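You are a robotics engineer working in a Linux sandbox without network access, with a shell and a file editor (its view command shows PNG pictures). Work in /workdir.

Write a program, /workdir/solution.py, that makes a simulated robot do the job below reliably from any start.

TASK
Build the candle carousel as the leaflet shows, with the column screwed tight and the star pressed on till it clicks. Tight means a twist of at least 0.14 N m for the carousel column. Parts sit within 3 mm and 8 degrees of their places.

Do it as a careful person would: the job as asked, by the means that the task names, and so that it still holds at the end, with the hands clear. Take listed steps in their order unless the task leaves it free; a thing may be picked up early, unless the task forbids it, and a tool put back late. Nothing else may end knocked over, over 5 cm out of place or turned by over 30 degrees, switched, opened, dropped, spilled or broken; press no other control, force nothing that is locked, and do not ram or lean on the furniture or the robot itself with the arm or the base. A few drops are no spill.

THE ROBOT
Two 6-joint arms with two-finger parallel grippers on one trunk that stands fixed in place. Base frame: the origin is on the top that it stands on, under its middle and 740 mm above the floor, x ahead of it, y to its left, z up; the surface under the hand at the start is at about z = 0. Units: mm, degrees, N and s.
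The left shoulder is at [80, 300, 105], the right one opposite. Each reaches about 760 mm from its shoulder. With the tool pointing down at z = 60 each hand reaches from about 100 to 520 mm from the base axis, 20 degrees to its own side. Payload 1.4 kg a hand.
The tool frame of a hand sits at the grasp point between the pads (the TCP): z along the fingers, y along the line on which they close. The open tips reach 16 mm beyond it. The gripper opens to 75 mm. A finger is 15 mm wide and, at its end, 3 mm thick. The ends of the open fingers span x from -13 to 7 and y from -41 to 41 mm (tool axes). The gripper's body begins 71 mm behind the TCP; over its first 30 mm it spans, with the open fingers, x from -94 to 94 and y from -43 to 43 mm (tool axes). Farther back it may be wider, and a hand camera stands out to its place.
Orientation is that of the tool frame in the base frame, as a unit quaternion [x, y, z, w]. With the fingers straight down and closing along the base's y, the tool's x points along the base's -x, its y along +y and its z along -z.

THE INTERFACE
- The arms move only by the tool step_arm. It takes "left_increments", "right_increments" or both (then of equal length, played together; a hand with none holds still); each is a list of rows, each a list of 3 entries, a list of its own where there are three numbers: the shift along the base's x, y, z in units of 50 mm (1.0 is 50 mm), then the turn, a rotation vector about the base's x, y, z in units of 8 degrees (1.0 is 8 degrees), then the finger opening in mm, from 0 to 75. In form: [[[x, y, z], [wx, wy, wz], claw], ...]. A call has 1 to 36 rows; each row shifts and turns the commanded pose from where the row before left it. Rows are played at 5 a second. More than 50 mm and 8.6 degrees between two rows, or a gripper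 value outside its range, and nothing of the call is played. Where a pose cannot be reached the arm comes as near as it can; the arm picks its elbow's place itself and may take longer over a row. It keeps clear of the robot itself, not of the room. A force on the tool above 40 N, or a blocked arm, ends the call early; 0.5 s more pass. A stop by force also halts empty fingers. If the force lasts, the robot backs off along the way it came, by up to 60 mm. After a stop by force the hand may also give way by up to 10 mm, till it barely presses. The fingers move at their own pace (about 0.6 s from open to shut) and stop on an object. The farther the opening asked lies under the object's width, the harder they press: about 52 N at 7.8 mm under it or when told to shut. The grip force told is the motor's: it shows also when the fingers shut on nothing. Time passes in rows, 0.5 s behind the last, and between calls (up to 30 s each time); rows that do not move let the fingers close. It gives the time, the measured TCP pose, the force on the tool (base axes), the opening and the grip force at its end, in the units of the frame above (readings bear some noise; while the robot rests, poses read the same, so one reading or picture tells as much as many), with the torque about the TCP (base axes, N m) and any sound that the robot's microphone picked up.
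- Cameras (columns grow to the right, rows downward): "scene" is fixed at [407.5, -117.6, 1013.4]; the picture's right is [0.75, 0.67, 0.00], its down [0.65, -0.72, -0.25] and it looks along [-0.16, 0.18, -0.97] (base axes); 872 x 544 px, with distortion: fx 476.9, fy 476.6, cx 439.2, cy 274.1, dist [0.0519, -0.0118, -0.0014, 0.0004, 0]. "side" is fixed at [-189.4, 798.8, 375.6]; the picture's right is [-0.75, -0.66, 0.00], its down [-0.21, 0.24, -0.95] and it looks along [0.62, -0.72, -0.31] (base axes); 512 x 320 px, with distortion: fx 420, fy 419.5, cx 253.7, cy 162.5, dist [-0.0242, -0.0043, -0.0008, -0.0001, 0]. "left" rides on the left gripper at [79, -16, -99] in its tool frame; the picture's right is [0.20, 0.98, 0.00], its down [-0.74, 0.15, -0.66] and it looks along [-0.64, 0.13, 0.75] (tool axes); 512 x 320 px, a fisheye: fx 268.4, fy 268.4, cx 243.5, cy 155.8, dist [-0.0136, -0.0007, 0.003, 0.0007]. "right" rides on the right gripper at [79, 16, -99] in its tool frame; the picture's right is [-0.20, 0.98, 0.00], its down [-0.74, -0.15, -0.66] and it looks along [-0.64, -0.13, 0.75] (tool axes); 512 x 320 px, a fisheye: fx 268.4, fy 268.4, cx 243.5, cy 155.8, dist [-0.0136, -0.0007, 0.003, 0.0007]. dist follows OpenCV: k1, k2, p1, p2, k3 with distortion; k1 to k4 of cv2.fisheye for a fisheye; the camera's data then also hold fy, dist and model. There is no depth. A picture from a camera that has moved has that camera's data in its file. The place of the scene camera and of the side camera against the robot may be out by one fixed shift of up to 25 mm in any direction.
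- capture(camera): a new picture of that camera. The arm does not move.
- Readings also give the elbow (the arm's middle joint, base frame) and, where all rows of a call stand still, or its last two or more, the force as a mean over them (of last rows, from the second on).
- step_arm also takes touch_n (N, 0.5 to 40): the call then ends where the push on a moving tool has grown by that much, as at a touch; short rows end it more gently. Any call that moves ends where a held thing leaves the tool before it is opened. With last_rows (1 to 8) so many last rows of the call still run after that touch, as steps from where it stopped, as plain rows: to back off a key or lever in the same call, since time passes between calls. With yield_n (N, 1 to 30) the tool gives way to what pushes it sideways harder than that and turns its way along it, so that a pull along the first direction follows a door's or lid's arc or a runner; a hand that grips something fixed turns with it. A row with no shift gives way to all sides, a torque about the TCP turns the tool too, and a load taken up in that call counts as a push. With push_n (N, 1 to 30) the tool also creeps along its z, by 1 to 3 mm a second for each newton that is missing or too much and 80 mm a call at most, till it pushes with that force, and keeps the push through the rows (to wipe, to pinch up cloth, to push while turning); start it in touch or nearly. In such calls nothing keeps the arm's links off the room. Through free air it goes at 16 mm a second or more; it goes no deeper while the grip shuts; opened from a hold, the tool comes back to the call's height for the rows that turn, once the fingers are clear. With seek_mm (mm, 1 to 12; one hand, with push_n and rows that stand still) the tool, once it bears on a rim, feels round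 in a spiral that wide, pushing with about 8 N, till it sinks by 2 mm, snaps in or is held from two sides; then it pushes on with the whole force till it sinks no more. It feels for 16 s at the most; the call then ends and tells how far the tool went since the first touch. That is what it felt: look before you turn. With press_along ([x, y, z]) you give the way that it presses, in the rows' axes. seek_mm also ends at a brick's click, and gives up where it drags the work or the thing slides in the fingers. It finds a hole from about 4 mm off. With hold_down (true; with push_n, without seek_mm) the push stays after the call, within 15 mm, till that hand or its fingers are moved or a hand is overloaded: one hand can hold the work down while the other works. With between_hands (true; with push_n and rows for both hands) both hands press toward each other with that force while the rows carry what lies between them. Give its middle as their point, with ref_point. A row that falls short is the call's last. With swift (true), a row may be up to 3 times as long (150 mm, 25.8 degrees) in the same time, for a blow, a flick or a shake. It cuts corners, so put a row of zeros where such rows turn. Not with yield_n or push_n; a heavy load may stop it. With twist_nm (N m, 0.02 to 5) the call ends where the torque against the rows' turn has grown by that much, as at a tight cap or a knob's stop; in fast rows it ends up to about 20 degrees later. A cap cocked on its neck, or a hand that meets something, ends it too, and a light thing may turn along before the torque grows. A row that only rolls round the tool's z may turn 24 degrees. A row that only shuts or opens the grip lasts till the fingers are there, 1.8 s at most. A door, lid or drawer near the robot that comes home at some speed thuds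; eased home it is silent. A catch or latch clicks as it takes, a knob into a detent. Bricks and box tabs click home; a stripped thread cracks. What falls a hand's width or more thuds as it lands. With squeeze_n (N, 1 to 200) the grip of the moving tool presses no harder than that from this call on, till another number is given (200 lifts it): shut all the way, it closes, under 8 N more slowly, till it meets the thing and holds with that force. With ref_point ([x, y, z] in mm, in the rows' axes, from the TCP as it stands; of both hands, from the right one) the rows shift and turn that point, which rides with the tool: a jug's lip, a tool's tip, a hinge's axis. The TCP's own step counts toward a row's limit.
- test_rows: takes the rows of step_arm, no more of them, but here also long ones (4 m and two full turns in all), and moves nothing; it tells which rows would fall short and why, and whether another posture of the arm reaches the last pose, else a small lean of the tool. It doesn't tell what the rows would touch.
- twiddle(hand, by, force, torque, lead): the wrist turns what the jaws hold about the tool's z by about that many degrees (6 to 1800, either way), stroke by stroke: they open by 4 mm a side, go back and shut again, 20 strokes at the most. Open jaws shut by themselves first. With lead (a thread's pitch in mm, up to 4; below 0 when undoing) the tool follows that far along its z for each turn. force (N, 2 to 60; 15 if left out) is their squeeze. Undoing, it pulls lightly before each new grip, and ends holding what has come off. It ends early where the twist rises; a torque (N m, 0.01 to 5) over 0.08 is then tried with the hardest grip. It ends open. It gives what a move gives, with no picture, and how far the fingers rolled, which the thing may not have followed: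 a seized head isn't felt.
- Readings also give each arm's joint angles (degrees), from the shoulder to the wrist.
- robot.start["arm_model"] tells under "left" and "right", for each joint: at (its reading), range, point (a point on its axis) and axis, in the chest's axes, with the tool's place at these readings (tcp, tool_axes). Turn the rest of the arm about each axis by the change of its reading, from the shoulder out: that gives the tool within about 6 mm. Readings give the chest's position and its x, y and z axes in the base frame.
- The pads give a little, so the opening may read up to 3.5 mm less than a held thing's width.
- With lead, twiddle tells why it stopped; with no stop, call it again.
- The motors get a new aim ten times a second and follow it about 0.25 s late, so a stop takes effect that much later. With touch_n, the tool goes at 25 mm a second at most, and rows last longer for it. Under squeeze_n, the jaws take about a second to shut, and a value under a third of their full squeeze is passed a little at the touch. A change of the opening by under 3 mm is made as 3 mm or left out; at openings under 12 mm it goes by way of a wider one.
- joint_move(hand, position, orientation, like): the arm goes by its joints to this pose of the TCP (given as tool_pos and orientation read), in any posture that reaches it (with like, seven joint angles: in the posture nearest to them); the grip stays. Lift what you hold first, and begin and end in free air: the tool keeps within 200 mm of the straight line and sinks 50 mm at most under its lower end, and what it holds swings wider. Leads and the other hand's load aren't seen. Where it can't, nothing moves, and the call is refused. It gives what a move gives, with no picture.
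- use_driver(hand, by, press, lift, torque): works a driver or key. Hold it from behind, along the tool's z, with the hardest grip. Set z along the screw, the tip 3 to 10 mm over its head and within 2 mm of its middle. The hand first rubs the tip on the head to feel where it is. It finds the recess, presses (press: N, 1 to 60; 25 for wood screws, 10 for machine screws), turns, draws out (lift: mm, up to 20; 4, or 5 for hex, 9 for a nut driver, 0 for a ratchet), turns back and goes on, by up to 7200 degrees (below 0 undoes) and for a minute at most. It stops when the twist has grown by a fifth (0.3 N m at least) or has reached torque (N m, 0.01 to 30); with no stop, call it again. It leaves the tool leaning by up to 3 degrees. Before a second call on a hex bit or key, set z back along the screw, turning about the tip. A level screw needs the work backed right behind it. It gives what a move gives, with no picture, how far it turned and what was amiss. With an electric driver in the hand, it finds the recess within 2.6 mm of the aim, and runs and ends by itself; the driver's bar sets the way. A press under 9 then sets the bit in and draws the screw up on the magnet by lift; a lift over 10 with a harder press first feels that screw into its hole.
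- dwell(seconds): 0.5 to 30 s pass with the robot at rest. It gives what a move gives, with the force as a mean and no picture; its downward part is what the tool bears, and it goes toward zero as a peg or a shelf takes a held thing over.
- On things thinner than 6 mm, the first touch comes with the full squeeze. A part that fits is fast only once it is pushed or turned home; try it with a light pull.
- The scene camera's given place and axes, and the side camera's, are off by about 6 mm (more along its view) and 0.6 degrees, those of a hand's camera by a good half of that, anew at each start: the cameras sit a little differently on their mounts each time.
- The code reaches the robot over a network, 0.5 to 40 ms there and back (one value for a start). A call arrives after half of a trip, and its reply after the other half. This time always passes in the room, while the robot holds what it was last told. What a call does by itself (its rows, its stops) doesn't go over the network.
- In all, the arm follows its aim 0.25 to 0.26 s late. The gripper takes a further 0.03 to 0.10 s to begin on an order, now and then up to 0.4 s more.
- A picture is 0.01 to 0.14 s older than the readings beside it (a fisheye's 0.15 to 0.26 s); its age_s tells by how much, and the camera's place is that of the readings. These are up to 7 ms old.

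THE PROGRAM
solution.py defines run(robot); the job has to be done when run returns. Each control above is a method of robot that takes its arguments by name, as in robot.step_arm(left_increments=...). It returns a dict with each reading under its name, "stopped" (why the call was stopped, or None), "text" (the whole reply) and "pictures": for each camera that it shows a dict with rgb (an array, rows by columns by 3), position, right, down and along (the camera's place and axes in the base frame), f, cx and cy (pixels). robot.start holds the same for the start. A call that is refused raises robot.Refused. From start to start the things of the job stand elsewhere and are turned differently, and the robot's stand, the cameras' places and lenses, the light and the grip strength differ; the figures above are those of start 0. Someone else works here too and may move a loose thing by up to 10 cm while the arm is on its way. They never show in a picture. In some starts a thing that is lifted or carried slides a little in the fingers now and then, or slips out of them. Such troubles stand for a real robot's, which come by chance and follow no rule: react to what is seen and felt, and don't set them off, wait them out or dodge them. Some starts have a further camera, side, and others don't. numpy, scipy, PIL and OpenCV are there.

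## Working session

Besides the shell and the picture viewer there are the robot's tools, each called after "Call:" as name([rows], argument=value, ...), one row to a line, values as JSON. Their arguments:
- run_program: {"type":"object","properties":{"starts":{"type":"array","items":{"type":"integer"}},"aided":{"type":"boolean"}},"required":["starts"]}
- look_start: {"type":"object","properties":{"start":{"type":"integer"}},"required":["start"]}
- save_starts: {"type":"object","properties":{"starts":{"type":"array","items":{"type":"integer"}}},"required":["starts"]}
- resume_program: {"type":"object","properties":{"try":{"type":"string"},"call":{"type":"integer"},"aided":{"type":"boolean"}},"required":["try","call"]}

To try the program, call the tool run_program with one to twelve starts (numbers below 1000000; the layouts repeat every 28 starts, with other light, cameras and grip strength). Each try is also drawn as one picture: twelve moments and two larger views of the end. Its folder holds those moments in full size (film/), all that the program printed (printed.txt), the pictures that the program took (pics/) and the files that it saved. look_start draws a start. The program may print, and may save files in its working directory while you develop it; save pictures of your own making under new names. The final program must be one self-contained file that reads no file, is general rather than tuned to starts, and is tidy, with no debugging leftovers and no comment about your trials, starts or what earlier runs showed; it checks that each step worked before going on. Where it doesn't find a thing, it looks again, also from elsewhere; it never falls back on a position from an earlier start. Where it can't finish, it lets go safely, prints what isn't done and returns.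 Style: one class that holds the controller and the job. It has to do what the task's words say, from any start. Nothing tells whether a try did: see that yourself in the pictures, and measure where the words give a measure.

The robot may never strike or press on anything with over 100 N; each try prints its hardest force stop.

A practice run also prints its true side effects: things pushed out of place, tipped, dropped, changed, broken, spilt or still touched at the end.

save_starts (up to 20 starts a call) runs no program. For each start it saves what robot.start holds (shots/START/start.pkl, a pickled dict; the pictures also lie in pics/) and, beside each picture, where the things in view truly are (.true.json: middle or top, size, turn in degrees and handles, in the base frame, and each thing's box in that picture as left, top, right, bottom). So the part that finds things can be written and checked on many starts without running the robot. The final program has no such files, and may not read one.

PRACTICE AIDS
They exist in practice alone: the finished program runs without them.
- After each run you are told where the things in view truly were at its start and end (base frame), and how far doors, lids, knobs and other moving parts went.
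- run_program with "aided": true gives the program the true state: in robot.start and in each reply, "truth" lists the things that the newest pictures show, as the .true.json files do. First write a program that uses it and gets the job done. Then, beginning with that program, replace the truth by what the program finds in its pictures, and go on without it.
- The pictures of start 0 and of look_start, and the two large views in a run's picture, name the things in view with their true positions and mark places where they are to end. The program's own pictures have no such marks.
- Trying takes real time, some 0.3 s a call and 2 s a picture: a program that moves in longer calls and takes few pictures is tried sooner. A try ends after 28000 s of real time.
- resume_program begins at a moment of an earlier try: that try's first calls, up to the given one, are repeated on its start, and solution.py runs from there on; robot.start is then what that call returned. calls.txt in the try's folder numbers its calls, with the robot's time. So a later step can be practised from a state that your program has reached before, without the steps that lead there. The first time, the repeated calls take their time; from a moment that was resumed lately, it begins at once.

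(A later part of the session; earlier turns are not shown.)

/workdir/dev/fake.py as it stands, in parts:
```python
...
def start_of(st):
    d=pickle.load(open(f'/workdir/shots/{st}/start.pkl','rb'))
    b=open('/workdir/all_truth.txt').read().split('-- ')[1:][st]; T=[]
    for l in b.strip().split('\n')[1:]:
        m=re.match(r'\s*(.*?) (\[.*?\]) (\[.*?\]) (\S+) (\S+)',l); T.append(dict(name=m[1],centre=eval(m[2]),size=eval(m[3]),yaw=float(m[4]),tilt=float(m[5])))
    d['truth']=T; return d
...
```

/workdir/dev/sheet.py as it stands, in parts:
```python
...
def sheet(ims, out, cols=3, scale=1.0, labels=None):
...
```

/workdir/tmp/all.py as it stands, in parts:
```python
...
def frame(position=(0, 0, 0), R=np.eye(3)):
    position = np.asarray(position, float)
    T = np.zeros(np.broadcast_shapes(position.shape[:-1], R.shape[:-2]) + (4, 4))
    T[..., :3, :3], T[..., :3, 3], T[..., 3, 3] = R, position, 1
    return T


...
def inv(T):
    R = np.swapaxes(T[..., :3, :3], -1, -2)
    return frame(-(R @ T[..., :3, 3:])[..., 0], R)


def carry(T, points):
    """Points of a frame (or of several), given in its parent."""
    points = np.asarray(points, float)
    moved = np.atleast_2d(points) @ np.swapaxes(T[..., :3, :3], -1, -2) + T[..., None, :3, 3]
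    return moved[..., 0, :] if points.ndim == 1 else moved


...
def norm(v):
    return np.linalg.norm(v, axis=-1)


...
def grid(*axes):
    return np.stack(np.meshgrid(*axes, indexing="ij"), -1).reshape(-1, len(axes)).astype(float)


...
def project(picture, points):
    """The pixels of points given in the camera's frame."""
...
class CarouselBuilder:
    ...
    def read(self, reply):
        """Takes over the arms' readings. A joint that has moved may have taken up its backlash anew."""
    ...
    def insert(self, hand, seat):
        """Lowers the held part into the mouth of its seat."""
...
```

```bash
cd /workdir; cat src/f_job.py; cat dev/devhooks.py dev/t_all.py
```

```text
    # ------------------------------------------------------------ planning

    def grip_costs(self, hand, part, poses, around, lift, mask):
        """The cost of each grip (where the mask is set) on a part at each pose, with the way to and from it."""
        tools = poses[:, None] @ grips(part.kind)[mask]
        rows = np.stack([tools, tools @ frame(-45 * UP), frame(lift * UP) @ tools], 2)
        costs = np.full((len(poses),) + mask.shape, np.inf)
        costs[:, mask] = self.strain(hand, rows.reshape(-1, 3, 4, 4), around, part.kind.width + 18, low=True).reshape(len(poses), -1)
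        return costs

    @staticmethod
    def pair(part, taking, giving):
        """The cheapest grip that serves both for taking a part and for giving it, the part's symmetry allowed."""
        fold = part.kind.period // 15
        alike = giving.min(0).reshape(len(taking), -1, fold).min(1)
        total = taking + np.tile(alike, 24 // fold)
        return total.min(), np.unravel_index(total.argmin(), total.shape)

    def plan(self, part, seat):
        """Chooses a hand and a grip that bring a part to its seat, or else to a stop from where one can."""
        body = part.kind.body
        finger = FINGER_BALLS + (0, part.kind.width / 2 + 9, 0, 0)
        balls = np.vstack([finger, finger * (1, -1, 1, 1), PALM_BALLS])
        fitting = (cKDTree(body.skin).query(carry(grips(part.kind), balls[:, :3]))[0] - balls[:, 3]).min(-1) > 1.5
        here, seats = self.pose(part)[None], self.pose(seat.host) @ seat.poses
        plans, ends = [], []
        for hand in self.hands:
            around = self.surroundings(hand, [part], self.folded(self.other(hand)))
            taking = self.grip_costs(hand, part, here, around, 30, fitting)[0]
            giving = self.grip_costs(hand, part, seats, around, seat.above, fitting) + seat.tilt_costs[:, None]
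            cost, grip = self.pair(part, taking, giving)
            plans.append((cost, hand, grip, None))
            ends.append((hand, around, taking, giving))
        if min(plan[0] for plan in plans) > 7:
            stops = self.stops(part)
            onward = np.full(len(stops), np.inf)
            for hand, around, _, giving in ends:
                fold = part.kind.period // 15
                useful = np.tile(np.isfinite(giving.min(0)).reshape(len(fitting), -1, fold).any(1), 24 // fold) & fitting
                if useful.any():
                    costs = self.grip_costs(hand, part, stops, around, 30, useful)
                    onward = np.minimum(onward, [self.pair(part, taking, giving)[0] for taking in costs])
            best = np.argsort(onward)[:min(np.isfinite(onward).sum(), 30)]
            for (hand, around, taking, _), index in product(ends, best):
                if np.isfinite(taking).any():
                    fold = part.kind.period // 15
                    useful = np.tile(np.isfinite(taking).reshape(len(fitting), -1, fold).any(1), 24 // fold) & fitting
                    cost, grip = self.pair(part, taking, self.grip_costs(hand, part, stops[index][None], around, 30, useful))
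                    plans.append((onward[index] + cost / 3 + 3, hand, grip, stops[index]))
        cost, hand, grip, stop = min(plans, key=lambda plan: plan[0])
        if not np.isfinite(cost):
            raise RuntimeError(f"no grip brings the {part.name} to its place")
        return hand, grips(part.kind)[grip], stop

    def stops(self, part):
        """Free places on the mat where a part can be put down, upright or lying as it does."""
        body, mat = part.kind.body, self.pose(self.mat)
        dice = np.random.default_rng(1)
        tilts = dice.choice([0] + [part.kind.rests[0]] * 3, 600)
        poses = turn(dice.uniform(0, 360, 600)) @ turn(tilts, (1, 0, 0)) @ frame(-body.middle)
        poses[:, :3, 3] += carry(mat, dice.uniform((-390, -140, 8), (390, 140, 8), (600, 3)))
        poses[:, 2, 3] += mat[2, 3] + 8 - carry(poses, body.skin)[..., 2].min(1)
        skins = carry(poses, body.skin[::5])
        free = self.surroundings(self.left, [part]).tree.query(skins, distance_upper_bound=40)[0].min(1) > 25
        free &= (abs(carry(inv(mat), skins)[..., :2]) < (385, 135)).all((1, 2))
        free &= norm(poses[:, :2, 3] - self.pose(self.dish)[:2, 3]) > 110
        return poses[free][:70]

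    def turned_to_suit(self, hand, poses, lift):
        """Of the poses in which the held part may be put down, the one that suits the arm best."""
        part = hand.held
        poses = (poses[:, None] @ turn(np.arange(0, 360, part.kind.period))).reshape(-1, 4, 4)
        tools = poses @ inv(part.local)
        rows = np.stack([tools, tools @ frame(-40 * UP), frame(lift * UP) @ tools], 1)
        around = self.surroundings(hand, other_at=self.folded(self.other(hand)))
        costs = self.strain(hand, rows, around, part.kind.width + 16, low=True)
        return poses[costs.argmin()] if np.isfinite(costs.min()) else None

    # ------------------------------------------------------------ handling

    def pick(self, hand, part, grip):
        """Takes a part, looking at it on the way in, and lifts it."""
        self.park(self.other(hand))
        hand.opening = part.kind.width + 18
        self.travel(hand, self.angles(hand, self.pose(part) @ grip @ frame(-45 * UP)))
        self.look([hand], part)
        self.slide(hand, self.pose(part) @ grip @ frame(-16 * UP))
        self.look([hand], part)
        self.slide(hand, self.pose(part) @ grip @ frame(-3 * UP), 4)
        self.home_in(hand, part, grip)
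        self.grip(hand, 0, squeeze_n=20)
        self.take_over(hand, part)
        self.slide(hand, frame(30 * UP) @ self.pose(hand), 5)
        self.check_hold(hand)
        self.look([hand], part)

    def home_in(self, hand, part, grip):
        """Trims the open hand into a grip."""
        weights = np.diag(1 / np.array([1.3, 1.3, 1.1, 2, 2, 2]))
        for _ in range(3):
            self.trim(hand, self.angles(hand, self.pose(part) @ grip), PAD, weights)
            self.look([hand], part)
            if norm(carry(self.pose(hand), PAD) - carry(self.pose(part) @ grip, PAD)) < 2.2:
                return

    def take_over(self, hand, part):
        """Takes a part as held: the pads have drawn its axis into their middle plane."""
        hand.held = part
        self.attach(part, hand, self.pose(part))
        axis, origin = part.local[:3, 2], part.local[:3, 3]
        middle = origin + axis * ((PAD - origin) @ axis)
        part.local = frame(middle * (1, 0, 1), swing(axis, unit(axis * (1, 0, 1)))) @ frame(-middle) @ part.local
        self.loosen(part, (1, 0.3, 1, 0.7, 2, 2), PAD, afresh=True)
        self.check_hold(hand)

    def check_hold(self, hand):
        if not -4.5 < hand.gap - hand.held.kind.width < 3:
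            raise RuntimeError(f"the {hand.held.name} is not in the {hand.name}")

    def release(self, hand, host=None):
        """Opens the fingers and draws them back."""
        part, hand.held = hand.held, None
        self.attach(part, host, self.pose(part))
        self.grip(hand, part.kind.width + 16)
        self.slide(hand, self.pose(hand) @ frame(-40 * UP), 6)

    def put_down(self, hand, stop):
        """Sets the held part down on the mat."""
        part = hand.held
        suited = self.turned_to_suit(hand, stop[None], 30)
        tool = (stop if suited is None else suited) @ inv(part.local)
        self.travel(hand, self.angles(hand, frame(30 * UP) @ tool))
        self.look([hand], part)
        tool = (stop if suited is None else suited) @ inv(part.local)
        self.slide(hand, frame(7 * UP) @ tool)
        self.slide(hand, frame(-3 * UP) @ tool, 2.5, free=False)
        self.release(hand)
        self.lay(part)
        self.look([hand], part)

    def aim_of(self, hand, seat, height):
        """The hand's pose that has its part so high over the seat."""
        part = hand.held
        pose = self.pose(seat.host) @ seat.chosen @ frame(height * UP)
        if part.kind.period == 15:
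            pose = pose @ turn(angle(pose[:3, 2], pose[:3, 0], self.pose(part)[:3, 0]))
        return pose @ inv(part.local)

    def offset(self, part, seat):
        """Where a part's foot is against its seat."""
        return (inv(self.pose(seat.host) @ seat.chosen) @ self.pose(part))[:3, 3]

    def line_up(self, hand, seat):
        """Trims the hand till the shoulder alone would lower its part into the seat's mouth."""
        part = hand.held
        for _ in range(14):
            self.loosen(part, (0.3, 0.1, 0.3, 0.15, 0.4, 0.3), PAD)
            self.look(self.hands, seat.host, part)
            self.check_hold(hand)
            goal, mouth = self.angles(hand, self.aim_of(hand, seat, seat.entry - 0.5)), carry(part.local, seat.mouth * UP)
            arc = jacobian(hand.arm, goal, carry(forward(hand.arm, goal)[0], mouth))[:3, 1]
            goal[1] += 7 / arc[2]
            weights = np.eye(6)
            weights[:2, 2] = -arc[:2] / arc[2]
            weights /= np.array([0.75, 0.75, 2.5, 1.4, 1.4, 2.5])[:, None]
            if not self.trim(hand, goal, mouth, weights, 10):
                return arc[2]
        raise RuntimeError(f"the {part.name} does not come into line")

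    def come_over(self, hand, seat):
        """Brings the held part over its seat, and the other hand's camera to the side of it."""
        part, other = hand.held, self.other(hand)
        lift, back = grid((20, 0, 45), (70, 45, 20, 0)).T
        for near in (False, True):
            pose = self.turned_to_suit(hand, self.pose(seat.host) @ seat.poses, seat.above)
            if pose is None:
                raise RuntimeError(f"the {part.name} sits badly in the {hand.name}")
            seat.chosen, tool = inv(self.pose(seat.host)) @ pose, pose @ inv(part.local)
            if not near:
                tools = frame(np.outer(seat.above + lift, UP)) @ tool @ frame(-np.outer(back, UP))
                costs = self.strain(hand, tools[:, None], self.surroundings(hand), load=self.load(hand), wish=30)
                self.travel(hand, self.angles(hand, tools[np.argmin(costs - back / 40)]))
                self.look([hand], part)
        way = self.angles(hand, frame(np.outer((seat.above, 0), UP)) @ tool)
        target = carry(pose, (max(seat.entry - 20, seat.entry / 2) + seat.mouth) * UP)
        sight = target - (frame(seat.entry * UP) @ tool @ hand.eye.local)[:3, 3]
        self.watch(other, target, (220, 260, 300), (18, 30, 8, 42), sight, np.vstack([way, hand.q]), [seat.host])
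        self.look([other], self.dish, seat.host)
        self.travel(hand, self.angles(hand, frame(seat.above * UP) @ self.pose(seat.host) @ seat.chosen @ inv(part.local)))

    def insert(self, hand, seat):
        """Lowers the held part into the mouth of its seat."""
        part = hand.held
        for _ in range(4):
            rate = self.line_up(hand, seat)
            drop = self.offset(part, seat)[2] - seat.entry + 3
            path = list(hand.q + np.outer(np.linspace(0.25, 1, 4), (0, -drop / rate, 0, 0, 0, 0)))
            deeper = [self.angles(hand, self.aim_of(hand, seat, seat.entry - depth)) for depth in (3, 5, 7, 9)]
            self.follow(hand, path + [path[-1] + q - deeper[0] for q in deeper[1:]], free=False)
            self.jostled(part)
            self.look(self.hands, seat.host, part)
            offset = self.offset(part, seat)
            if offset[2] < seat.entry - 2.5 and norm(offset[:2]) < 2:
                return
            self.slide(hand, self.aim_of(hand, seat, seat.entry + 9), 4, free=False)
        raise RuntimeError(f"the {part.name} does not go in")

    def jostled(self, part):
        """After a touch, the part may have given in the fingers and the carousel may have shifted."""
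        self.loosen(part, (0.7, 0.2, 0.7, 0.5, 1.5, 1), PAD)
        self.loosen(self.dish, (0.8, 0.8, 0.05, 0.15, 0.15, 0.7))

    def lower(self, hand, seat):
        """Guides a part that has entered down to its seat."""
        part = hand.held
        for _ in range(8):
            height = self.offset(part, seat)[2]
            if height < 1.5:
                return
            self.slide(hand, self.aim_of(hand, seat, height - 25 if height > 32 else -3), 4, free=False)
            self.jostled(part)
            self.look(self.hands, seat.host, part)

    def fetch(self, part, seat):
        """Gets a part into a hand that can bring it to its seat."""
        for _ in range(4):
            hand, grip, stop = self.plan(part, seat)
            self.pick(hand, part, grip)
            if stop is None:
                return hand
            self.put_down(hand, stop)
        raise RuntimeError(f"the {part.name} can't be brought to its place")


    # ------------------------------------------------------------ screwing and pressing

    def circle(self, hand, column, by, down=0.0, **options):
        """Takes the hand round the column's axis, bearing down a little."""
        T, t = self.pose(column), np.linspace(0, 1, int(abs(by) / 5) + 3)[1:]
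        tools = frame(-np.outer(np.minimum(4 * t, 1) * down, UP)) @ T @ turn(by * t) @ inv(T) @ self.pose(hand)
        return self.follow(hand, self.angles(hand, tools), **options)

    def sweep(self, hand, column):
        """How far the hand can go round the column, to the left and to the right."""
        T, turns = self.pose(column), np.arange(-120, 121, 5)
        tools = T @ turn(turns) @ inv(T) @ self.pose(hand)
        costs = self.strain(hand, tools[:, None], self.surroundings(hand, [column]), 45)
        blocked = np.r_[-125, turns[costs > 3.5], 125]
        return blocked[blocked > 0].min() - 5, blocked[blocked < 0].max() + 5

    def regrip(self, hand, column, grip, squeeze):
        """Lets the column go, goes back round it and takes it anew; returns the turn that is then free."""
        self.grip(hand, column.kind.width + 18)
        self.loosen(column, (0.2, 0.2, 0.5, 0.2, 0.2, 0.01))
        self.loosen(self.dish, (1.5, 1.5, 0.05, 0.1, 0.1, 3))
        back, forth = self.sweep(hand, column)
        self.circle(hand, column, back - max(back - forth - 125, 0) / 2)
        self.look(self.hands, self.dish, column)
        inside_column = inv(self.pose(column)) @ self.pose(hand)
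        grip = turn(angle(UP, grip[:3, 1], inside_column[:3, 1])) @ grip
        self.trim(hand, self.angles(hand, self.pose(column) @ grip), PAD, np.diag(1 / np.array([1.5, 1.5, 3, 2, 2, 2])))
        self.grip(hand, 0, squeeze_n=squeeze)
        if not -4.5 < hand.gap - column.kind.width < 3:
            raise RuntimeError(f"the column is not in the {hand.name}")
        return min(-self.sweep(hand, column)[1], 125)

    def screw(self, hand, column):
        """Runs the column down its stud with a light grip, then tightens it till the twist is measured."""
        grip, hand.held = inv(column.local), None
        self.attach(column, self.dish, self.pose(column))
        for _ in range(30):
            free = self.regrip(hand, column, grip, 16)
            if column.local[2, 3] < 14.9:
                break
            self.circle(hand, column, -free, 4, free=False)
        for _ in range(6):
            self.grip(hand, 0, squeeze_n=36)
            twists = []
            for _ in range(int(free / 7)):
                self.circle(hand, column, -7, 6, free=False)
                twists.append(hand.torque[2])
                if len(twists) >= 5 and np.mean(twists[-5:]) > 0.2:
                    hand.held = column
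                    self.attach(column, hand, self.pose(column))
                    return
            free = self.regrip(hand, column, grip, 36)
        raise RuntimeError("the column does not get tight")

    def click(self, hand, star):
        """Presses the star straight down till it clicks."""
        self.grip(hand, 0, squeeze_n=200)
        heard = self.heard
        for force in (10, 18, 27):
            self.play(hand, [inverse(hand.arm, hand.aim)] * 8, push_n=force, press_along=[0, 0, -1])
            if self.heard > heard:
                return
        raise RuntimeError("the star does not click")

    # ------------------------------------------------------------ the job

    def all_of(self, kind):
        return [thing for thing in self.things if thing.kind is KINDS[kind]]

    def mount(self, part, seat):
        hand = self.fetch(part, seat)
        self.come_over(hand, seat)
        self.insert(hand, seat)
        self.lower(hand, seat)
        if part.kind is KINDS["column"]:
            self.screw(hand, part)
        if part.kind is KINDS["star"]:
            self.click(hand, part)
        self.release(hand, seat.host)
        self.loosen(part, (1, 1, 1.5, 1, 1, 3), afresh=True)
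        self.loosen(self.dish, (2, 2, 0.05, 0.1, 0.1, 4))
        self.look(self.hands, seat.host, part)
        self.offset(part, seat)

    def stages(self):
        """The parts and their seats, in the leaflet's order."""
        (column,), (yoke,), (collar,), (wheel,), (star,) = map(self.all_of, ("column", "yoke", "collar", "wheel", "star"))
        yield column, seat_on(self.dish, frame(18 * UP), 8, tilts=(50, 54, 66))
        cups = sorted(frame([(x, y, 8) for x, y in CUPS]),
                      key=lambda cup: -norm((self.pose(self.dish) @ cup)[:3, 3] - self.left.arm.points[0]))
        candles = sorted(self.all_of("candle"), key=lambda candle: self.pose(candle)[1, 3])
        for candle, cup in zip(candles, cups):
            yield candle, seat_on(self.dish, cup, 18)
        level = turn(-angle(UP, np.array([1.0, 0, 0]), column.local[:3, 0]))
        reach = self.pose(column)[:3, 3] - self.left.arm.points[0]
        across = min(level @ turn((0, 90)), key=lambda T: abs((self.pose(column) @ T)[:3, 0] @ reach))
        yield yoke, seat_on(column, frame(100 * UP) @ across, 78)
        for bell, x in zip(self.all_of("bell"), (50, -50)):
            yield bell, seat_on(yoke, frame((x, 0, 4)), 11, 14)
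        yield collar, seat_on(column, frame(120 * UP), 58)
        yield wheel, seat_on(column, level @ frame(142 * UP), 36)
        along = turn(angle(UP, np.array([1.0, 0, 0]), yoke.local[:3, 0]))
        yield star, seat_on(column, along @ frame(166 * UP), 12, tilts=(-20, 60, 90))

# ================= development only =================
import os, pickle, time, traceback, sys
np.set_printoptions(precision=2, suppress=True, linewidth=200)
TRUE = {'carousel dish':'dish','carousel column':'column','chime bell':'bell','carousel collar':'collar','bell yoke':'yoke','vane wheel':'wheel','top star':'star','short red candle':'candle','candle rack':'rack','blue prep board':'mat','carousel leaflet':'leaflet'}
class Spy:
    def __init__(s, robot, dev): s.r=robot; s.start=robot.start; s.dev=dev; s.Refused=robot.Refused; s.n=0; s.truth=robot.start.get('truth'); s.time=0
    def __getattr__(s, name):
        f=getattr(s.r,name)
        def call(**kw):
            rep=f(**kw); s.n+=1; s.last=rep; s.time=rep.get('time',s.time)
            if rep.get('truth'): s.truth=rep['truth']
            if name!='capture':
                odd=[l for l in rep['text'].split('\n') if l and not l.startswith(('time','left_','right_','chest','truth')) and 'allow a turn' not in l]
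                if odd or rep['stopped']: s.dev.log('  reply',[l.replace('; the commanded pose is now the measured one','') for l in odd] or rep['stopped'])
            return rep
        return call
class Dev(CarouselBuilder):
    def __init__(s, robot):
        s.f=open('log.txt','w'); s.depth=0; s.shots=0; os.makedirs('ov',exist_ok=True); s.views=None
        super().__init__(Spy(robot,s))
    def log(s,*a):
        print(f'{s.robot.n:4d} {time.process_time():5.0f}',' '*s.depth,*a,file=s.f,flush=True)
    def true(s,*names):
        return [(t['name'].split()[-1],t['centre'],t['yaw'],t['tilt']) for t in s.robot.truth or [] if TRUE.get(t['name']) in names]
    def seed(s, noise=4):
        rng=np.random.default_rng(0)
        for t in sorted(s.robot.start['truth'],key=lambda t:t['name']!='blue prep board'):
            if t['name'] not in TRUE: continue
            k=TRUE[t['name']]; R=rot([0,0,t['yaw']])
            if k=='star' or t['tilt']>60: R=R@rot([t['tilt'],0,0])
            T=frame(np.array(t['centre'])-R[:,2]*t['size'][2]/2+np.r_[rng.normal(0,noise,2),0]*(k not in('mat','rack','candle')),R)
            th=s.add_thing(k,T)
            if k=='mat': s.mat=th; s.loosen(th,(4,4,.01,.01,.01,.7),afresh=True)
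            else: s.lay(th)
            if k=='candle': s.loosen(th,(2,2,1,1,1,1),afresh=True)
            if k=='dish': s.dish=th
    def of(s,k): return [t for t in s.things if t.kind is KINDS[k]]
    def view(s,eye):
        v=super().view(eye); v.n=s.robot.n; return v
    def refine(s,views,nodes,*a,**k):
        fit=super().refine(views,nodes,*a,**k); fit.views=views; fit.nodes=nodes; s.fits.append(fit) if hasattr(s,'fits') else None; return fit
    def draw(s,views,tag=''):
        for v in views:
            z=2; im=cv2.resize(v.picture['rgb'][:,:,::-1],None,fx=z,fy=z,interpolation=cv2.INTER_CUBIC); cam=s.pose(v.eye); sc=s.screens(v,np.zeros(len(s.covariance)))
            for n in s.things+([v.eye.parent] if tag=='f' else []):
                P,_=s.edges(v,cam,n,s.pose(n),sc,4)
                for u in project(v.picture,carry(inv(cam),P)): cv2.circle(im,tuple(np.round(((u+.5)*z-.5)*8).astype(int).tolist()),6,(255,0,255) if n.parent not in s.hands else (0,255,0),-1,cv2.LINE_AA,3)
            cv2.imwrite(f'ov/{v.n:04d}{v.eye.name[0]}.jpg',im if v.eye.name=='scene' else im[::-1,::-1],[1,85])
    def look(s,hands,*wanted):
        s.fits=[]
        try: return super().look(hands,*wanted)
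        finally:
            if s.fits:
                f=s.fits[0]; s.draw(f.views)
                s.log('look',' '.join(f"{n}:{f.scores[n]:.2f}/{int(f.counts[n])}" for n in f.scores if f.counts[n] and (n in [w.name for w in wanted] or f.scores[n]<.4)),f'sur {f.surprise:.0f}',
                      *([f'REGAIN',np.array([max(g.scores.values(),default=0) for g in s.fits[2:]])] if len(s.fits)>2 else []))
    def calibrate_eye(s,hand):
        s.fits=[]; super().calibrate_eye(hand); s.draw(s.fits[-1].views,'f')
        s.log('eye',hand.side,np.array([f.scores[hand.name] for f in s.fits]),hand.eye.local[:3,3]-MOUNTS[hand.side][:3,3])
    def trim(s,hand,goal,point,weights,tries=8):
        e=lambda: weights@jacobian(hand.arm,hand.q,carry(forward(hand.arm,hand.q)[0],point))@(goal-hand.q)
        e0=e(); n=s.robot.n; r=super().trim(hand,goal,point,weights,tries); s.log('trim',e0.round(1),'->',e().round(1) if r else '',s.robot.n-n); return r
    def offset(s,part,seat):
        M=inv(s.pose(seat.host)@seat.chosen)@s.pose(part); s.log('offset',M[:3,3].round(1),'tilt',(M[:2,2]/RAD).round(1),'F',part.parent.force if part.parent in s.hands else '',s.true(part.name.split()[0])[:1] if part.kind is not KINDS['candle'] else ''); return M[:3,3]
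    def plan(s,part,seat):
        h,g,stop=super().plan(part,seat); s.log('plan',part.name,h.side,'tilt',round(np.degrees(np.arccos(-g[2,2]))*np.sign(-g[2,0])),'stop',None if stop is None else (stop[:3,3].round(),stop[:3,2].round(1))); return h,g,stop
    def take_over(s,hand,part):
        try: super().take_over(hand,part)
        finally: s.log('grip',part.name,'gap',hand.gap,'pad in part',carry(inv(part.local),PAD).round(1))
def traced(name):
    f=getattr(Dev,name)
    def g(s,*a,**k):
        s.log('>',name,*[x.name for x in a if hasattr(x,'name')]); s.depth+=1
        try: return f(s,*a,**k)
        except Exception as e:
            if not getattr(e,'told',0): s.log('!!',repr(e)); e.told=1
            raise
        finally: s.depth-=1
    setattr(Dev,name,g)
for n in 'pick put_down come_over insert lower release calibrate_arm screw click mount find hunt sort_out'.split():
    if hasattr(Dev,n): traced(n)
def cheat_recover(s,views,thing):
    if CarouselBuilder.recover(s,views,thing): return True
    if thing.parent is not None or not s.robot.truth: return False
    k=thing.name.split()[0]; c=s.true(k)
    if not c: return False
    _,centre,yaw,tilt=min(c,key=lambda t:norm(np.array(t[1])-s.pose(thing)[:3,3]))
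    s.log('CHEAT',thing.name,centre,yaw)
    T=s.pose(thing); T[:2,3]=centre[:2]; T[:3,:3]=rot([0,0,yaw]); s.attach(thing,None,T); s.lay(thing)
    return CarouselBuilder.recover(s,views,thing)
Dev.cheat_recover=cheat_recover
def logged_follow(s,hand,path,extra=0.0,free=True,**k):
    q0=hand.q.copy(); fr=hand.lag.copy()
    try: return CarouselBuilder.follow(s,hand,path,extra,free,**k)
    finally:
        if getattr(s,'moves',None) is None: s.moves=open('moves.txt','w')
        print(s.robot.n,hand.side[0],len(path),'want',np.array(path[-1])-q0,'miss',hand.q-path[-1],'b',fr[:,0]+fr[:,1]*hand.loads,'f',fr[:,2],'ex',np.max(extra),file=s.moves,flush=True)
Dev.follow=logged_follow
def checkpoint(s,tag,**kw):
    names={id(v):k for k,v in KINDS.items()}
    class P(pickle.Pickler):
        def persistent_id(self,o): return names.get(id(o))
    with open(f'state_{tag}.pkl','wb') as f: P(f).dump(({k:v for k,v in s.__dict__.items() if k not in('robot','f','moves','fits','views')},kw,s.robot.n))
    s.log('CHECKPOINT',tag,'call',s.robot.n)
def restore(robot,path):
    class U(pickle.Unpickler):
        def persistent_load(self,k): return KINDS[k]
    s=Dev.__new__(Dev); d,kw,n=U(open(path,'rb')).load(); s.__dict__.update(d); s.f=open('log.txt','w'); os.makedirs('ov',exist_ok=True); s.robot=Spy(robot,s); s.robot.n=n; s.depth=0
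    return s,kw
Dev.checkpoint=checkpoint
def logged_route(s,hand,goal):
    try: return CarouselBuilder.route(s,hand,goal)
    except RuntimeError:
        s.log('ROUTE',hand.q.round(),goal.round(),s.clearance(hand,np.array([hand.q,goal]),s.surroundings(hand),load=s.load(hand)),s.pose(hand)[:3,3].round(),s.pose(s.other(hand))[:3,3].round()); raise
Dev.route=logged_route
Dev.recover=cheat_recover
def run(robot):
    s=Dev(robot)
    try:
        s.seed()
        for h in s.hands: s.park(h); s.calibrate_eye(h)
        for h in s.hands:
            s.calibrate_arm(h); s.park(h)
        for k,(part,seat) in enumerate(s.stages()):
            s.checkpoint(k); s.mount(part,seat)
        for h in s.hands: s.park(h)
    except Exception:
        s.log(traceback.format_exc())
```

View /workdir/start0/pics/000_scene.png

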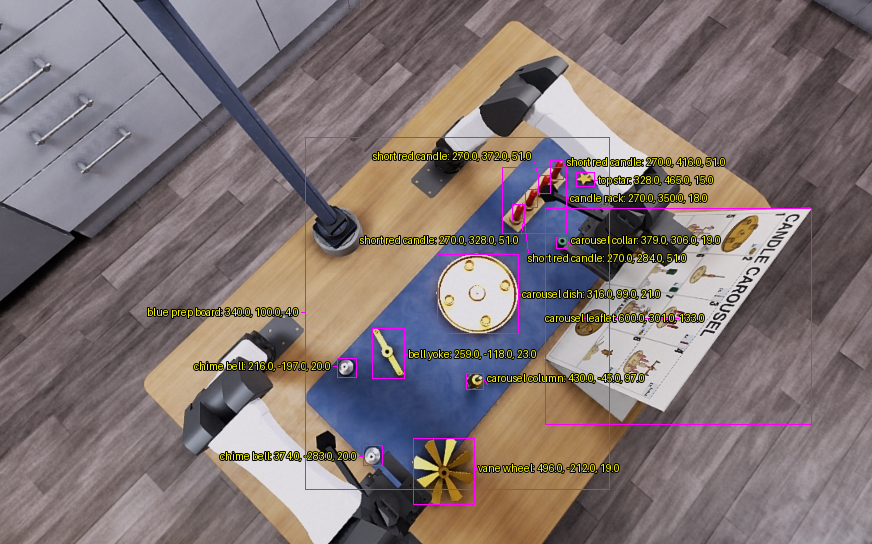

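```bash
cd /workdir; cat dev/fake.py dev/sheet.py tmp/t12.py dev/t_res.py; ls shots/0 shots/0/pics; cat shots/0/pics/*scene*.true.json | head -c 2500; head -40 all_truth.txt; ls runs
```

```text
import glob,sys,json,pickle,os,time
os.environ['OPENBLAS_NUM_THREADS']='1'
for f in sorted(glob.glob('/workdir/src/[a-f]_*.py'))[:0]: pass
src=''.join(open(f).read() for f in sorted(glob.glob('/workdir/src/[a-f]_*.py')))+open('/workdir/dev/devhooks.py').read()
open('/workdir/tmp/all.py','w').write(src); exec(compile(src,'/workdir/tmp/all.py','exec'))
import re
def start_of(st):
    d=pickle.load(open(f'/workdir/shots/{st}/start.pkl','rb'))
    b=open('/workdir/all_truth.txt').read().split('-- ')[1:][st]; T=[]
    for l in b.strip().split('\n')[1:]:
        m=re.match(r'\s*(.*?) (\[.*?\]) (\[.*?\]) (\S+) (\S+)',l); T.append(dict(name=m[1],centre=eval(m[2]),size=eval(m[3]),yaw=float(m[4]),tilt=float(m[5])))
    d['truth']=T; return d
class Fake(Dev):
    def __init__(s,st,quiet=False):
        os.chdir('/workdir/tmp'); super().__init__(Record(start=start_of(st),Refused=Exception)); s.notes=[]
        if not quiet: s.f=sys.stdout
    def follow(s,hand,path,extra=0,free=True,**k):
        hand.q=np.array(path[-1]); hand.loads=loads(hand.arm,hand.q); hand.gap=hand.opening if hand.opening else hand.gap; s.robot.n+=1
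    def grip(s,hand,opening,**k): hand.opening=opening; hand.gap=opening if opening else s.w
    def look(s,hands,*w): s.w=w[-1].kind.width if w and w[-1].kind.width else getattr(s,'w',8)
    def trim(s,hand,goal,*a,**k):
        m=abs(goal-hand.q).max()>.2; s.follow(hand,[goal]); return m
    def offset(s,part,seat): return CarouselBuilder.offset(s,part,seat)
    def check_hold(s,h): pass
import pickle, sys, cv2, numpy as np
def sheet(ims, out, cols=3, scale=1.0, labels=None):
    ims=[cv2.resize(i,None,fx=scale,fy=scale,interpolation=cv2.INTER_CUBIC if scale>1 else cv2.INTER_AREA) if scale!=1 else i.copy() for i in ims]
    H=max(i.shape[0] for i in ims); W=max(i.shape[1] for i in ims)
    rows=(len(ims)+cols-1)//cols
    S=np.zeros((rows*H,cols*W,3),np.uint8)
    for k,i in enumerate(ims):
        i=np.ascontiguousarray(i)
        if labels is not None: cv2.putText(i,str(labels[k]),(4,16),0,0.55,(0,0,0),3); cv2.putText(i,str(labels[k]),(4,16),0,0.55,(0,255,255),1)
        S[k//cols*H:k//cols*H+i.shape[0],k%cols*W:k%cols*W+i.shape[1]]=i
    cv2.imwrite(out,S)
exec(open('/workdir/dev/fake.py').read())
def fk_screw(s,hand,col):
    s.notes.append(f'sweep{tuple(int(x) for x in s.sweep(hand,col))}'); T=s.pose(col); s.attach(col,hand,frame(-4*UP)@T)
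Fake.screw=fk_screw; Fake.click=lambda *a:None
def fk_plan(s,part,seat):
    h,g,stop=CarouselBuilder.plan(s,part,seat); s.notes.append(f"{part.name[:3]}:{h.side[0]}{round(np.degrees(np.arccos(-g[2,2]))*np.sign(-g[2,0]))}{'S' if stop is not None else ''}"); return h,g,stop
Fake.plan=fk_plan
def fk_lower(s,hand,seat): s.slide(hand,s.aim_of(hand,seat,0))
Fake.lower=fk_lower
for st in map(int,sys.argv[1:]):
    t=time.time(); s=Fake(st,True); s.seed(0)
    try:
        for h in s.hands: s.park(h)
        for part,seat in s.stages(): s.mount(part,seat)
    except RuntimeError as e: s.notes.append('!! '+str(e)+' @'+traceback.extract_tb(e.__traceback__)[-3].name+'/'+traceback.extract_tb(e.__traceback__)[-2].name)
    print(st,*s.notes,round(time.time()-t),flush=True)
Dev.recover=cheat_recover
def run(robot):
    s,kw=restore(robot,'/workdir/runs/RUN/state_STAGE.pkl')
    try:
        for k,(part,seat) in enumerate(s.stages()):
            if k>=STAGE: s.checkpoint(k); s.mount(part,seat)
        for h in s.hands: s.park(h)
    except Exception:
        s.log(traceback.format_exc())
shots/0:
pics
start.pkl

shots/0/pics:
000_left.json
000_left.png
000_left.true.json
000_right.json
000_right.png
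000_right.true.json
000_scene.json
000_scene.png
000_scene.true.json
000_side.json
000_side.png
000_side.true.json
{"time_s": 0.0, "things": [{"name": "carousel dish", "centre": [316.0, 99.0, 21.0], "size": [172.0, 172.0, 26.0], "yaw": -78.0, "tilt": 0, "foot_top_z": [8.0, 34.0], "box": [437, 254, 518, 333]}, {"name": "short red candle", "centre": [270.0, 416.0, 51.0], "size": [15.0, 15.0, 76.0], "yaw": -90.0, "tilt": 0, "foot_top_z": [13.0, 89.0], "box": [550, 160, 563, 179]}, {"name": "short red candle", "centre": [270.0, 372.0, 51.0], "size": [15.0, 15.0, 76.0], "yaw": -90.0, "tilt": 0, "foot_top_z": [13.0, 89.0], "box": [538, 175, 550, 193]}, {"name": "short red candle", "centre": [270.0, 328.0, 51.0], "size": [15.0, 15.0, 76.0], "yaw": -90.0, "tilt": 0, "foot_top_z": [13.0, 89.0], "box": [525, 189, 537, 207]}, {"name": "short red candle", "centre": [270.0, 284.0, 51.0], "size": [15.0, 15.0, 76.0], "yaw": -90.0, "tilt": 0, "foot_top_z": [13.0, 89.0], "box": [512, 204, 524, 221]}, {"name": "bell yoke", "centre": [259.0, -118.0, 23.0], "size": [112.0, 22.0, 29.0], "yaw": -17.0, "tilt": 0, "foot_top_z": [8.0, 37.0], "box": [372, 328, 404, 378]}, {"name": "chime bell", "centre": [216.0, -197.0, 20.0], "size": [38.0, 38.0, 24.0], "yaw": 78.0, "tilt": 0, "foot_top_z": [8.0, 32.0], "box": [337, 358, 356, 377]}, {"name": "chime bell", "centre": [374.0, -283.0, 20.0], "size": [38.0, 38.0, 24.0], "yaw": -86.0, "tilt": 0, "foot_top_z": [8.0, 32.0], "box": [363, 445, 382, 465]}, {"name": "carousel collar", "centre": [379.0, 306.0, 19.0], "size": [18.0, 18.0, 22.0], "yaw": 54.0, "tilt": 0, "foot_top_z": [8.0, 30.0], "box": [556, 237, 567, 248]}, {"name": "vane wheel", "centre": [496.0, -212.0, 19.0], "size": [124.0, 124.0, 24.0], "yaw": 115.0, "tilt": 8, "foot_top_z": [-4.0, 43.0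], "box": [413, 438, 474, 504]}, {"name": "carousel column", "centre": [430.0, -45.0, 97.0], "size": [28.0, 28.0, 178.0], "yaw": -90.0, "tilt": 0, "foot_top_z": [8.0, 186.0], "box": [466, 373, 483, 389]}, {"name": "top star", "centre": [328.0, 465.0, 15.0], "size": [34.0, 18.0, 49.0], "yaw": -45.0, "tilt": 100, "foot_top_z": [0.0, 30.0], "box": [576, 172, 594, 186]}, {"name": "candle rack", "centre": [270.0, 350.0, 18.0], "size": [170.0, 48.0, 20.0], "yaw": -90.0, "tilt": 0, "foot_top_z": [8.0, 28.0], "box": [502, 167, 566, 233]}, {"name": "carousel leaflet", "centre": [600.0, 301.0, 133.0], "size": [420.0, 193.0, 265.0], "yaw": -89.0, "tilt": 0, "foot_top_z": [0.0, 265.0], "box": [545, 208, 811, 424]}, {"name": "blue prep board", "centre": [340.0, 100.0, 4.0], "size": [800.0, 300.0, 8.0], "yaw": -90.0,-- 0
   carousel dish [316.0, 99.0, 21.0] [172.0, 172.0, 26.0] -78.0 0 [8.0, 34.0] 
   short red candle [270.0, 416.0, 51.0] [15.0, 15.0, 76.0] -90.0 0 [13.0, 89.0] 
   short red candle [270.0, 372.0, 51.0] [15.0, 15.0, 76.0] -90.0 0 [13.0, 89.0] 
   short red candle [270.0, 328.0, 51.0] [15.0, 15.0, 76.0] -90.0 0 [13.0, 89.0] 
   short red candle [270.0, 284.0, 51.0] [15.0, 15.0, 76.0] -90.0 0 [13.0, 89.0] 
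   bell yoke [259.0, -118.0, 23.0] [112.0, 22.0, 29.0] -17.0 0 [8.0, 37.0] 
   chime bell [216.0, -197.0, 20.0] [38.0, 38.0, 24.0] 78.0 0 [8.0, 32.0] 
   chime bell [374.0, -283.0, 20.0] [38.0, 38.0, 24.0] -86.0 0 [8.0, 32.0] 
   carousel collar [379.0, 306.0, 19.0] [18.0, 18.0, 22.0] 54.0 0 [8.0, 30.0] 
   vane wheel [496.0, -212.0, 19.0] [124.0, 124.0, 24.0] 115.0 8 [-4.0, 43.0] 
   carousel column [430.0, -45.0, 97.0] [28.0, 28.0, 178.0] -90.0 0 [8.0, 186.0] 
   top star [328.0, 465.0, 15.0] [34.0, 18.0, 49.0] -45.0 100 [0.0, 30.0] 
   candle rack [270.0, 350.0, 18.0] [170.0, 48.0, 20.0] -90.0 0 [8.0, 28.0] 
   carousel leaflet [600.0, 301.0, 133.0] [420.0, 193.0, 265.0] -89.0 0 [0.0, 265.0] 
   blue prep board [340.0, 100.0, 4.0] [800.0, 300.0, 8.0] -90.0 0 [0.0, 8.0] 
-- 1
   carousel dish [364.0, 8.0, 21.0] [172.0, 172.0, 26.0] 90.0 0 [8.0, 34.0] 
   short red candle [270.0, 316.0, 51.0] [15.0, 15.0, 76.0] -90.0 0 [13.0, 89.0] 
   short red candle [270.0, 272.0, 51.0] [15.0, 15.0, 76.0] -90.0 0 [13.0, 89.0] 
   short red candle [270.0, 228.0, 51.0] [15.0, 15.0, 76.0] -90.0 0 [13.0, 89.0] 
   short red candle [270.0, 184.0, 51.0] [15.0, 15.0, 76.0] -90.0 0 [13.0, 89.0] 
   bell yoke [261.0, -268.0, 23.0] [112.0, 22.0, 29.0] -134.0 0 [8.0, 37.0] 
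   chime bell [179.0, -383.0, 17.0] [38.0, 38.0, 24.0] -129.0 17 [-2.0, 36.0] 
   chime bell [339.0, -148.0, 20.0] [38.0, 38.0, 24.0] -2.0 0 [8.0, 32.0] 
   carousel collar [414.0, 153.0, 19.0] [18.0, 18.0, 22.0] 8.0 0 [8.0, 30.0] 
   vane wheel [466.0, -281.0, 20.0] [124.0, 124.0, 24.0] 55.0 0 [8.0, 32.0] 
   carousel column [430.0, -145.0, 97.0] [28.0, 28.0, 178.0] -90.0 0 [8.0, 186.0] 
   top star [418.0, 236.0, 15.0] [34.0, 18.0, 49.0] 132.0 100 [0.0, 30.0] 
   candle rack [270.0, 250.0, 18.0] [170.0, 48.0, 20.0] -90.0 0 [8.0, 28.0] 
   carousel leaflet [588.0, 200.0, 133.0] [420.0, 193.0, 265.0] -90.0 0 [0.0, 265.0] 
   blue prep board [340.0, 0.0, 4.0] [800.0, 300.0, 8.0] -90.0 0 [0.0, 8.0] 
-- 2
   carousel dish [340.0, 100.0, 21.0] [172.0, 172.0, 26.0] -90.0 0 [8.0, 34.0] 
   short red candle [270.0, 416.0, 51.0] [15.0, 15.0, 76.0] -90.0 0 [13.0, 89.0] 
   short red candle [270.0, 372.0, 51.0] [15.0, 15.0, 76.0] -90.0 0 [13.0, 89.0] 
   short red candle [270.0, 328.0, 51.0] [15.0, 15.0, 76.0] -90.0 0 [13.0, 89.0] 
   short red candle [270.0, 284.0, 51.0] [15.0, 15.0, 76.0] -90.0 0 [13.0, 89.0] 
   bell yoke [184.0, -68.0, 22.0] [112.0, 22.0, 29.0] -179.0 8 [0.0, 44.0] 
   chime bell [333.0, -296.0, 20.0] [38.0, 38.0, 24.0] 54.0 0 [8.0, 32.0] 
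003_start0
004_start0
005_start0
005_start17
005_start9
006_start0
006_start12
007_start12
008_start0
009_start0
009_start9
010_start0
011_start0
011_start9
012_start0
013_start0
014_start0
015_start0
016_start0
017_start9
018_start9
019_start9
```

```bash
cd /workdir; cat > tmp/t20.py <<'E'
exec(open('/workdir/dev/fake.py').read())
sys.path.insert(0,'/workdir/dev')
from sheet import sheet
ims=[]
for st in range(28):
    d=start_of(st); p=d['pictures']['scene']
    cam=frame(p['position'],np.transpose([p['right'],p['down'],p['along']]))
    P=grid(np.arange(640,40,-2.0),np.arange(640,-600,-2.0),[12])
    u=project(p,carry(inv(cam),P)).reshape(300,-1,2).astype(np.float32)
    ims.append(cv2.remap(p['rgb'][:,:,::-1],u,None,cv2.INTER_LINEAR))
    print(st,np.round(p['position']),round(p['f']),p['rgb'].shape,'mm/px',round(norm(np.array(p['position'])-(330,0,0))/p['f'],2),list(d['pictures']))
sheet(ims[:15],'/workdir/tmp/a.png',3,1,list(range(15)))
sheet(ims[15:],'/workdir/tmp/b.png',3,1,list(range(15,28)))
E
python tmp/t20.py
```

```text
0 [ 408. -118. 1013.] 477 (544, 872, 3) mm/px 2.15 ['scene', 'right', 'left', 'side']
1 [ 234.  -99. 1082.] 495 (544, 872, 3) mm/px 2.2 ['scene', 'right', 'left', 'side']
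2 [ 402. -124. 1055.] 540 (544, 872, 3) mm/px 1.97 ['scene', 'right', 'left', 'side']
3 [  30.  125. 1046.] 602 (544, 872, 3) mm/px 1.82 ['scene', 'right', 'left', 'side']
4 [ 374.   46. 1069.] 641 (544, 872, 3) mm/px 1.67 ['scene', 'right', 'left', 'side']
5 [ 412. -105. 1050.] 574 (544, 872, 3) mm/px 1.84 ['scene', 'right', 'left', 'side']
6 [ -93. -174. 1037.] 721 (544, 872, 3) mm/px 1.57 ['scene', 'right', 'left', 'side']
7 [ -67.  -10. 1068.] 638 (544, 872, 3) mm/px 1.79 ['scene', 'right', 'left', 'side']
8 [-136. -136. 1373.] 721 (544, 872, 3) mm/px 2.02 ['scene', 'right', 'left', 'side']
9 [ 296.  512. 1399.] 612 (544, 872, 3) mm/px 2.43 ['scene', 'right', 'left', 'side']
10 [  -6. -137. 1031.] 553 (544, 872, 3) mm/px 1.98 ['scene', 'right', 'left', 'side']
11 [ 510. -103. 1071.] 572 (544, 872, 3) mm/px 1.91 ['scene', 'right', 'left', 'side']
12 [ 510. -140. 1053.] 597 (544, 872, 3) mm/px 1.81 ['scene', 'right', 'left', 'side']
13 [ 544.  492. 1351.] 691 (544, 872, 3) mm/px 2.1 ['scene', 'right', 'left', 'side']
14 [ 106. -122. 1047.] 715 (544, 872, 3) mm/px 1.51 ['scene', 'right', 'left', 'side']
15 [ 384. -164. 1003.] 512 (544, 872, 3) mm/px 1.99 ['scene', 'right', 'left', 'side']
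16 [ 300.  -95. 1065.] 500 (544, 872, 3) mm/px 2.14 ['scene', 'right', 'left', 'side']
17 [ 385.  115. 1057.] 499 (544, 872, 3) mm/px 2.14 ['scene', 'right', 'left', 'side']
18 [   8. -102. 1076.] 643 (544, 872, 3) mm/px 1.75 ['scene', 'right', 'left', 'side']
19 [ 390.  354. 1378.] 599 (544, 872, 3) mm/px 2.38 ['scene', 'right', 'left', 'side']
20 [ 308. -128. 1105.] 534 (544, 872, 3) mm/px 2.08 ['scene', 'right', 'left', 'side']
21 [ 477. -288. 1397.] 721 (544, 872, 3) mm/px 1.99 ['scene', 'right', 'left', 'side']
22 [ 278. -104. 1066.] 513 (544, 872, 3) mm/px 2.09 ['scene', 'right', 'left', 'side']
23 [ 380.    4. 1051.] 721 (544, 872, 3) mm/px 1.46 ['scene', 'right', 'left', 'side']
24 [ 283. -104. 1092.] 528 (544, 872, 3) mm/px 2.08 ['scene', 'right', 'left', 'side']
25 [ -50. -101. 1015.] 437 (544, 872, 3) mm/px 2.49 ['scene', 'right', 'left', 'side']
26 [ 416. -198. 1026.] 512 (544, 872, 3) mm/px 2.05 ['scene', 'right', 'left', 'side']
27 [-26. -74. 980.] 721 (544, 872, 3) mm/px 1.45 ['scene', 'right', 'left', 'side']
```

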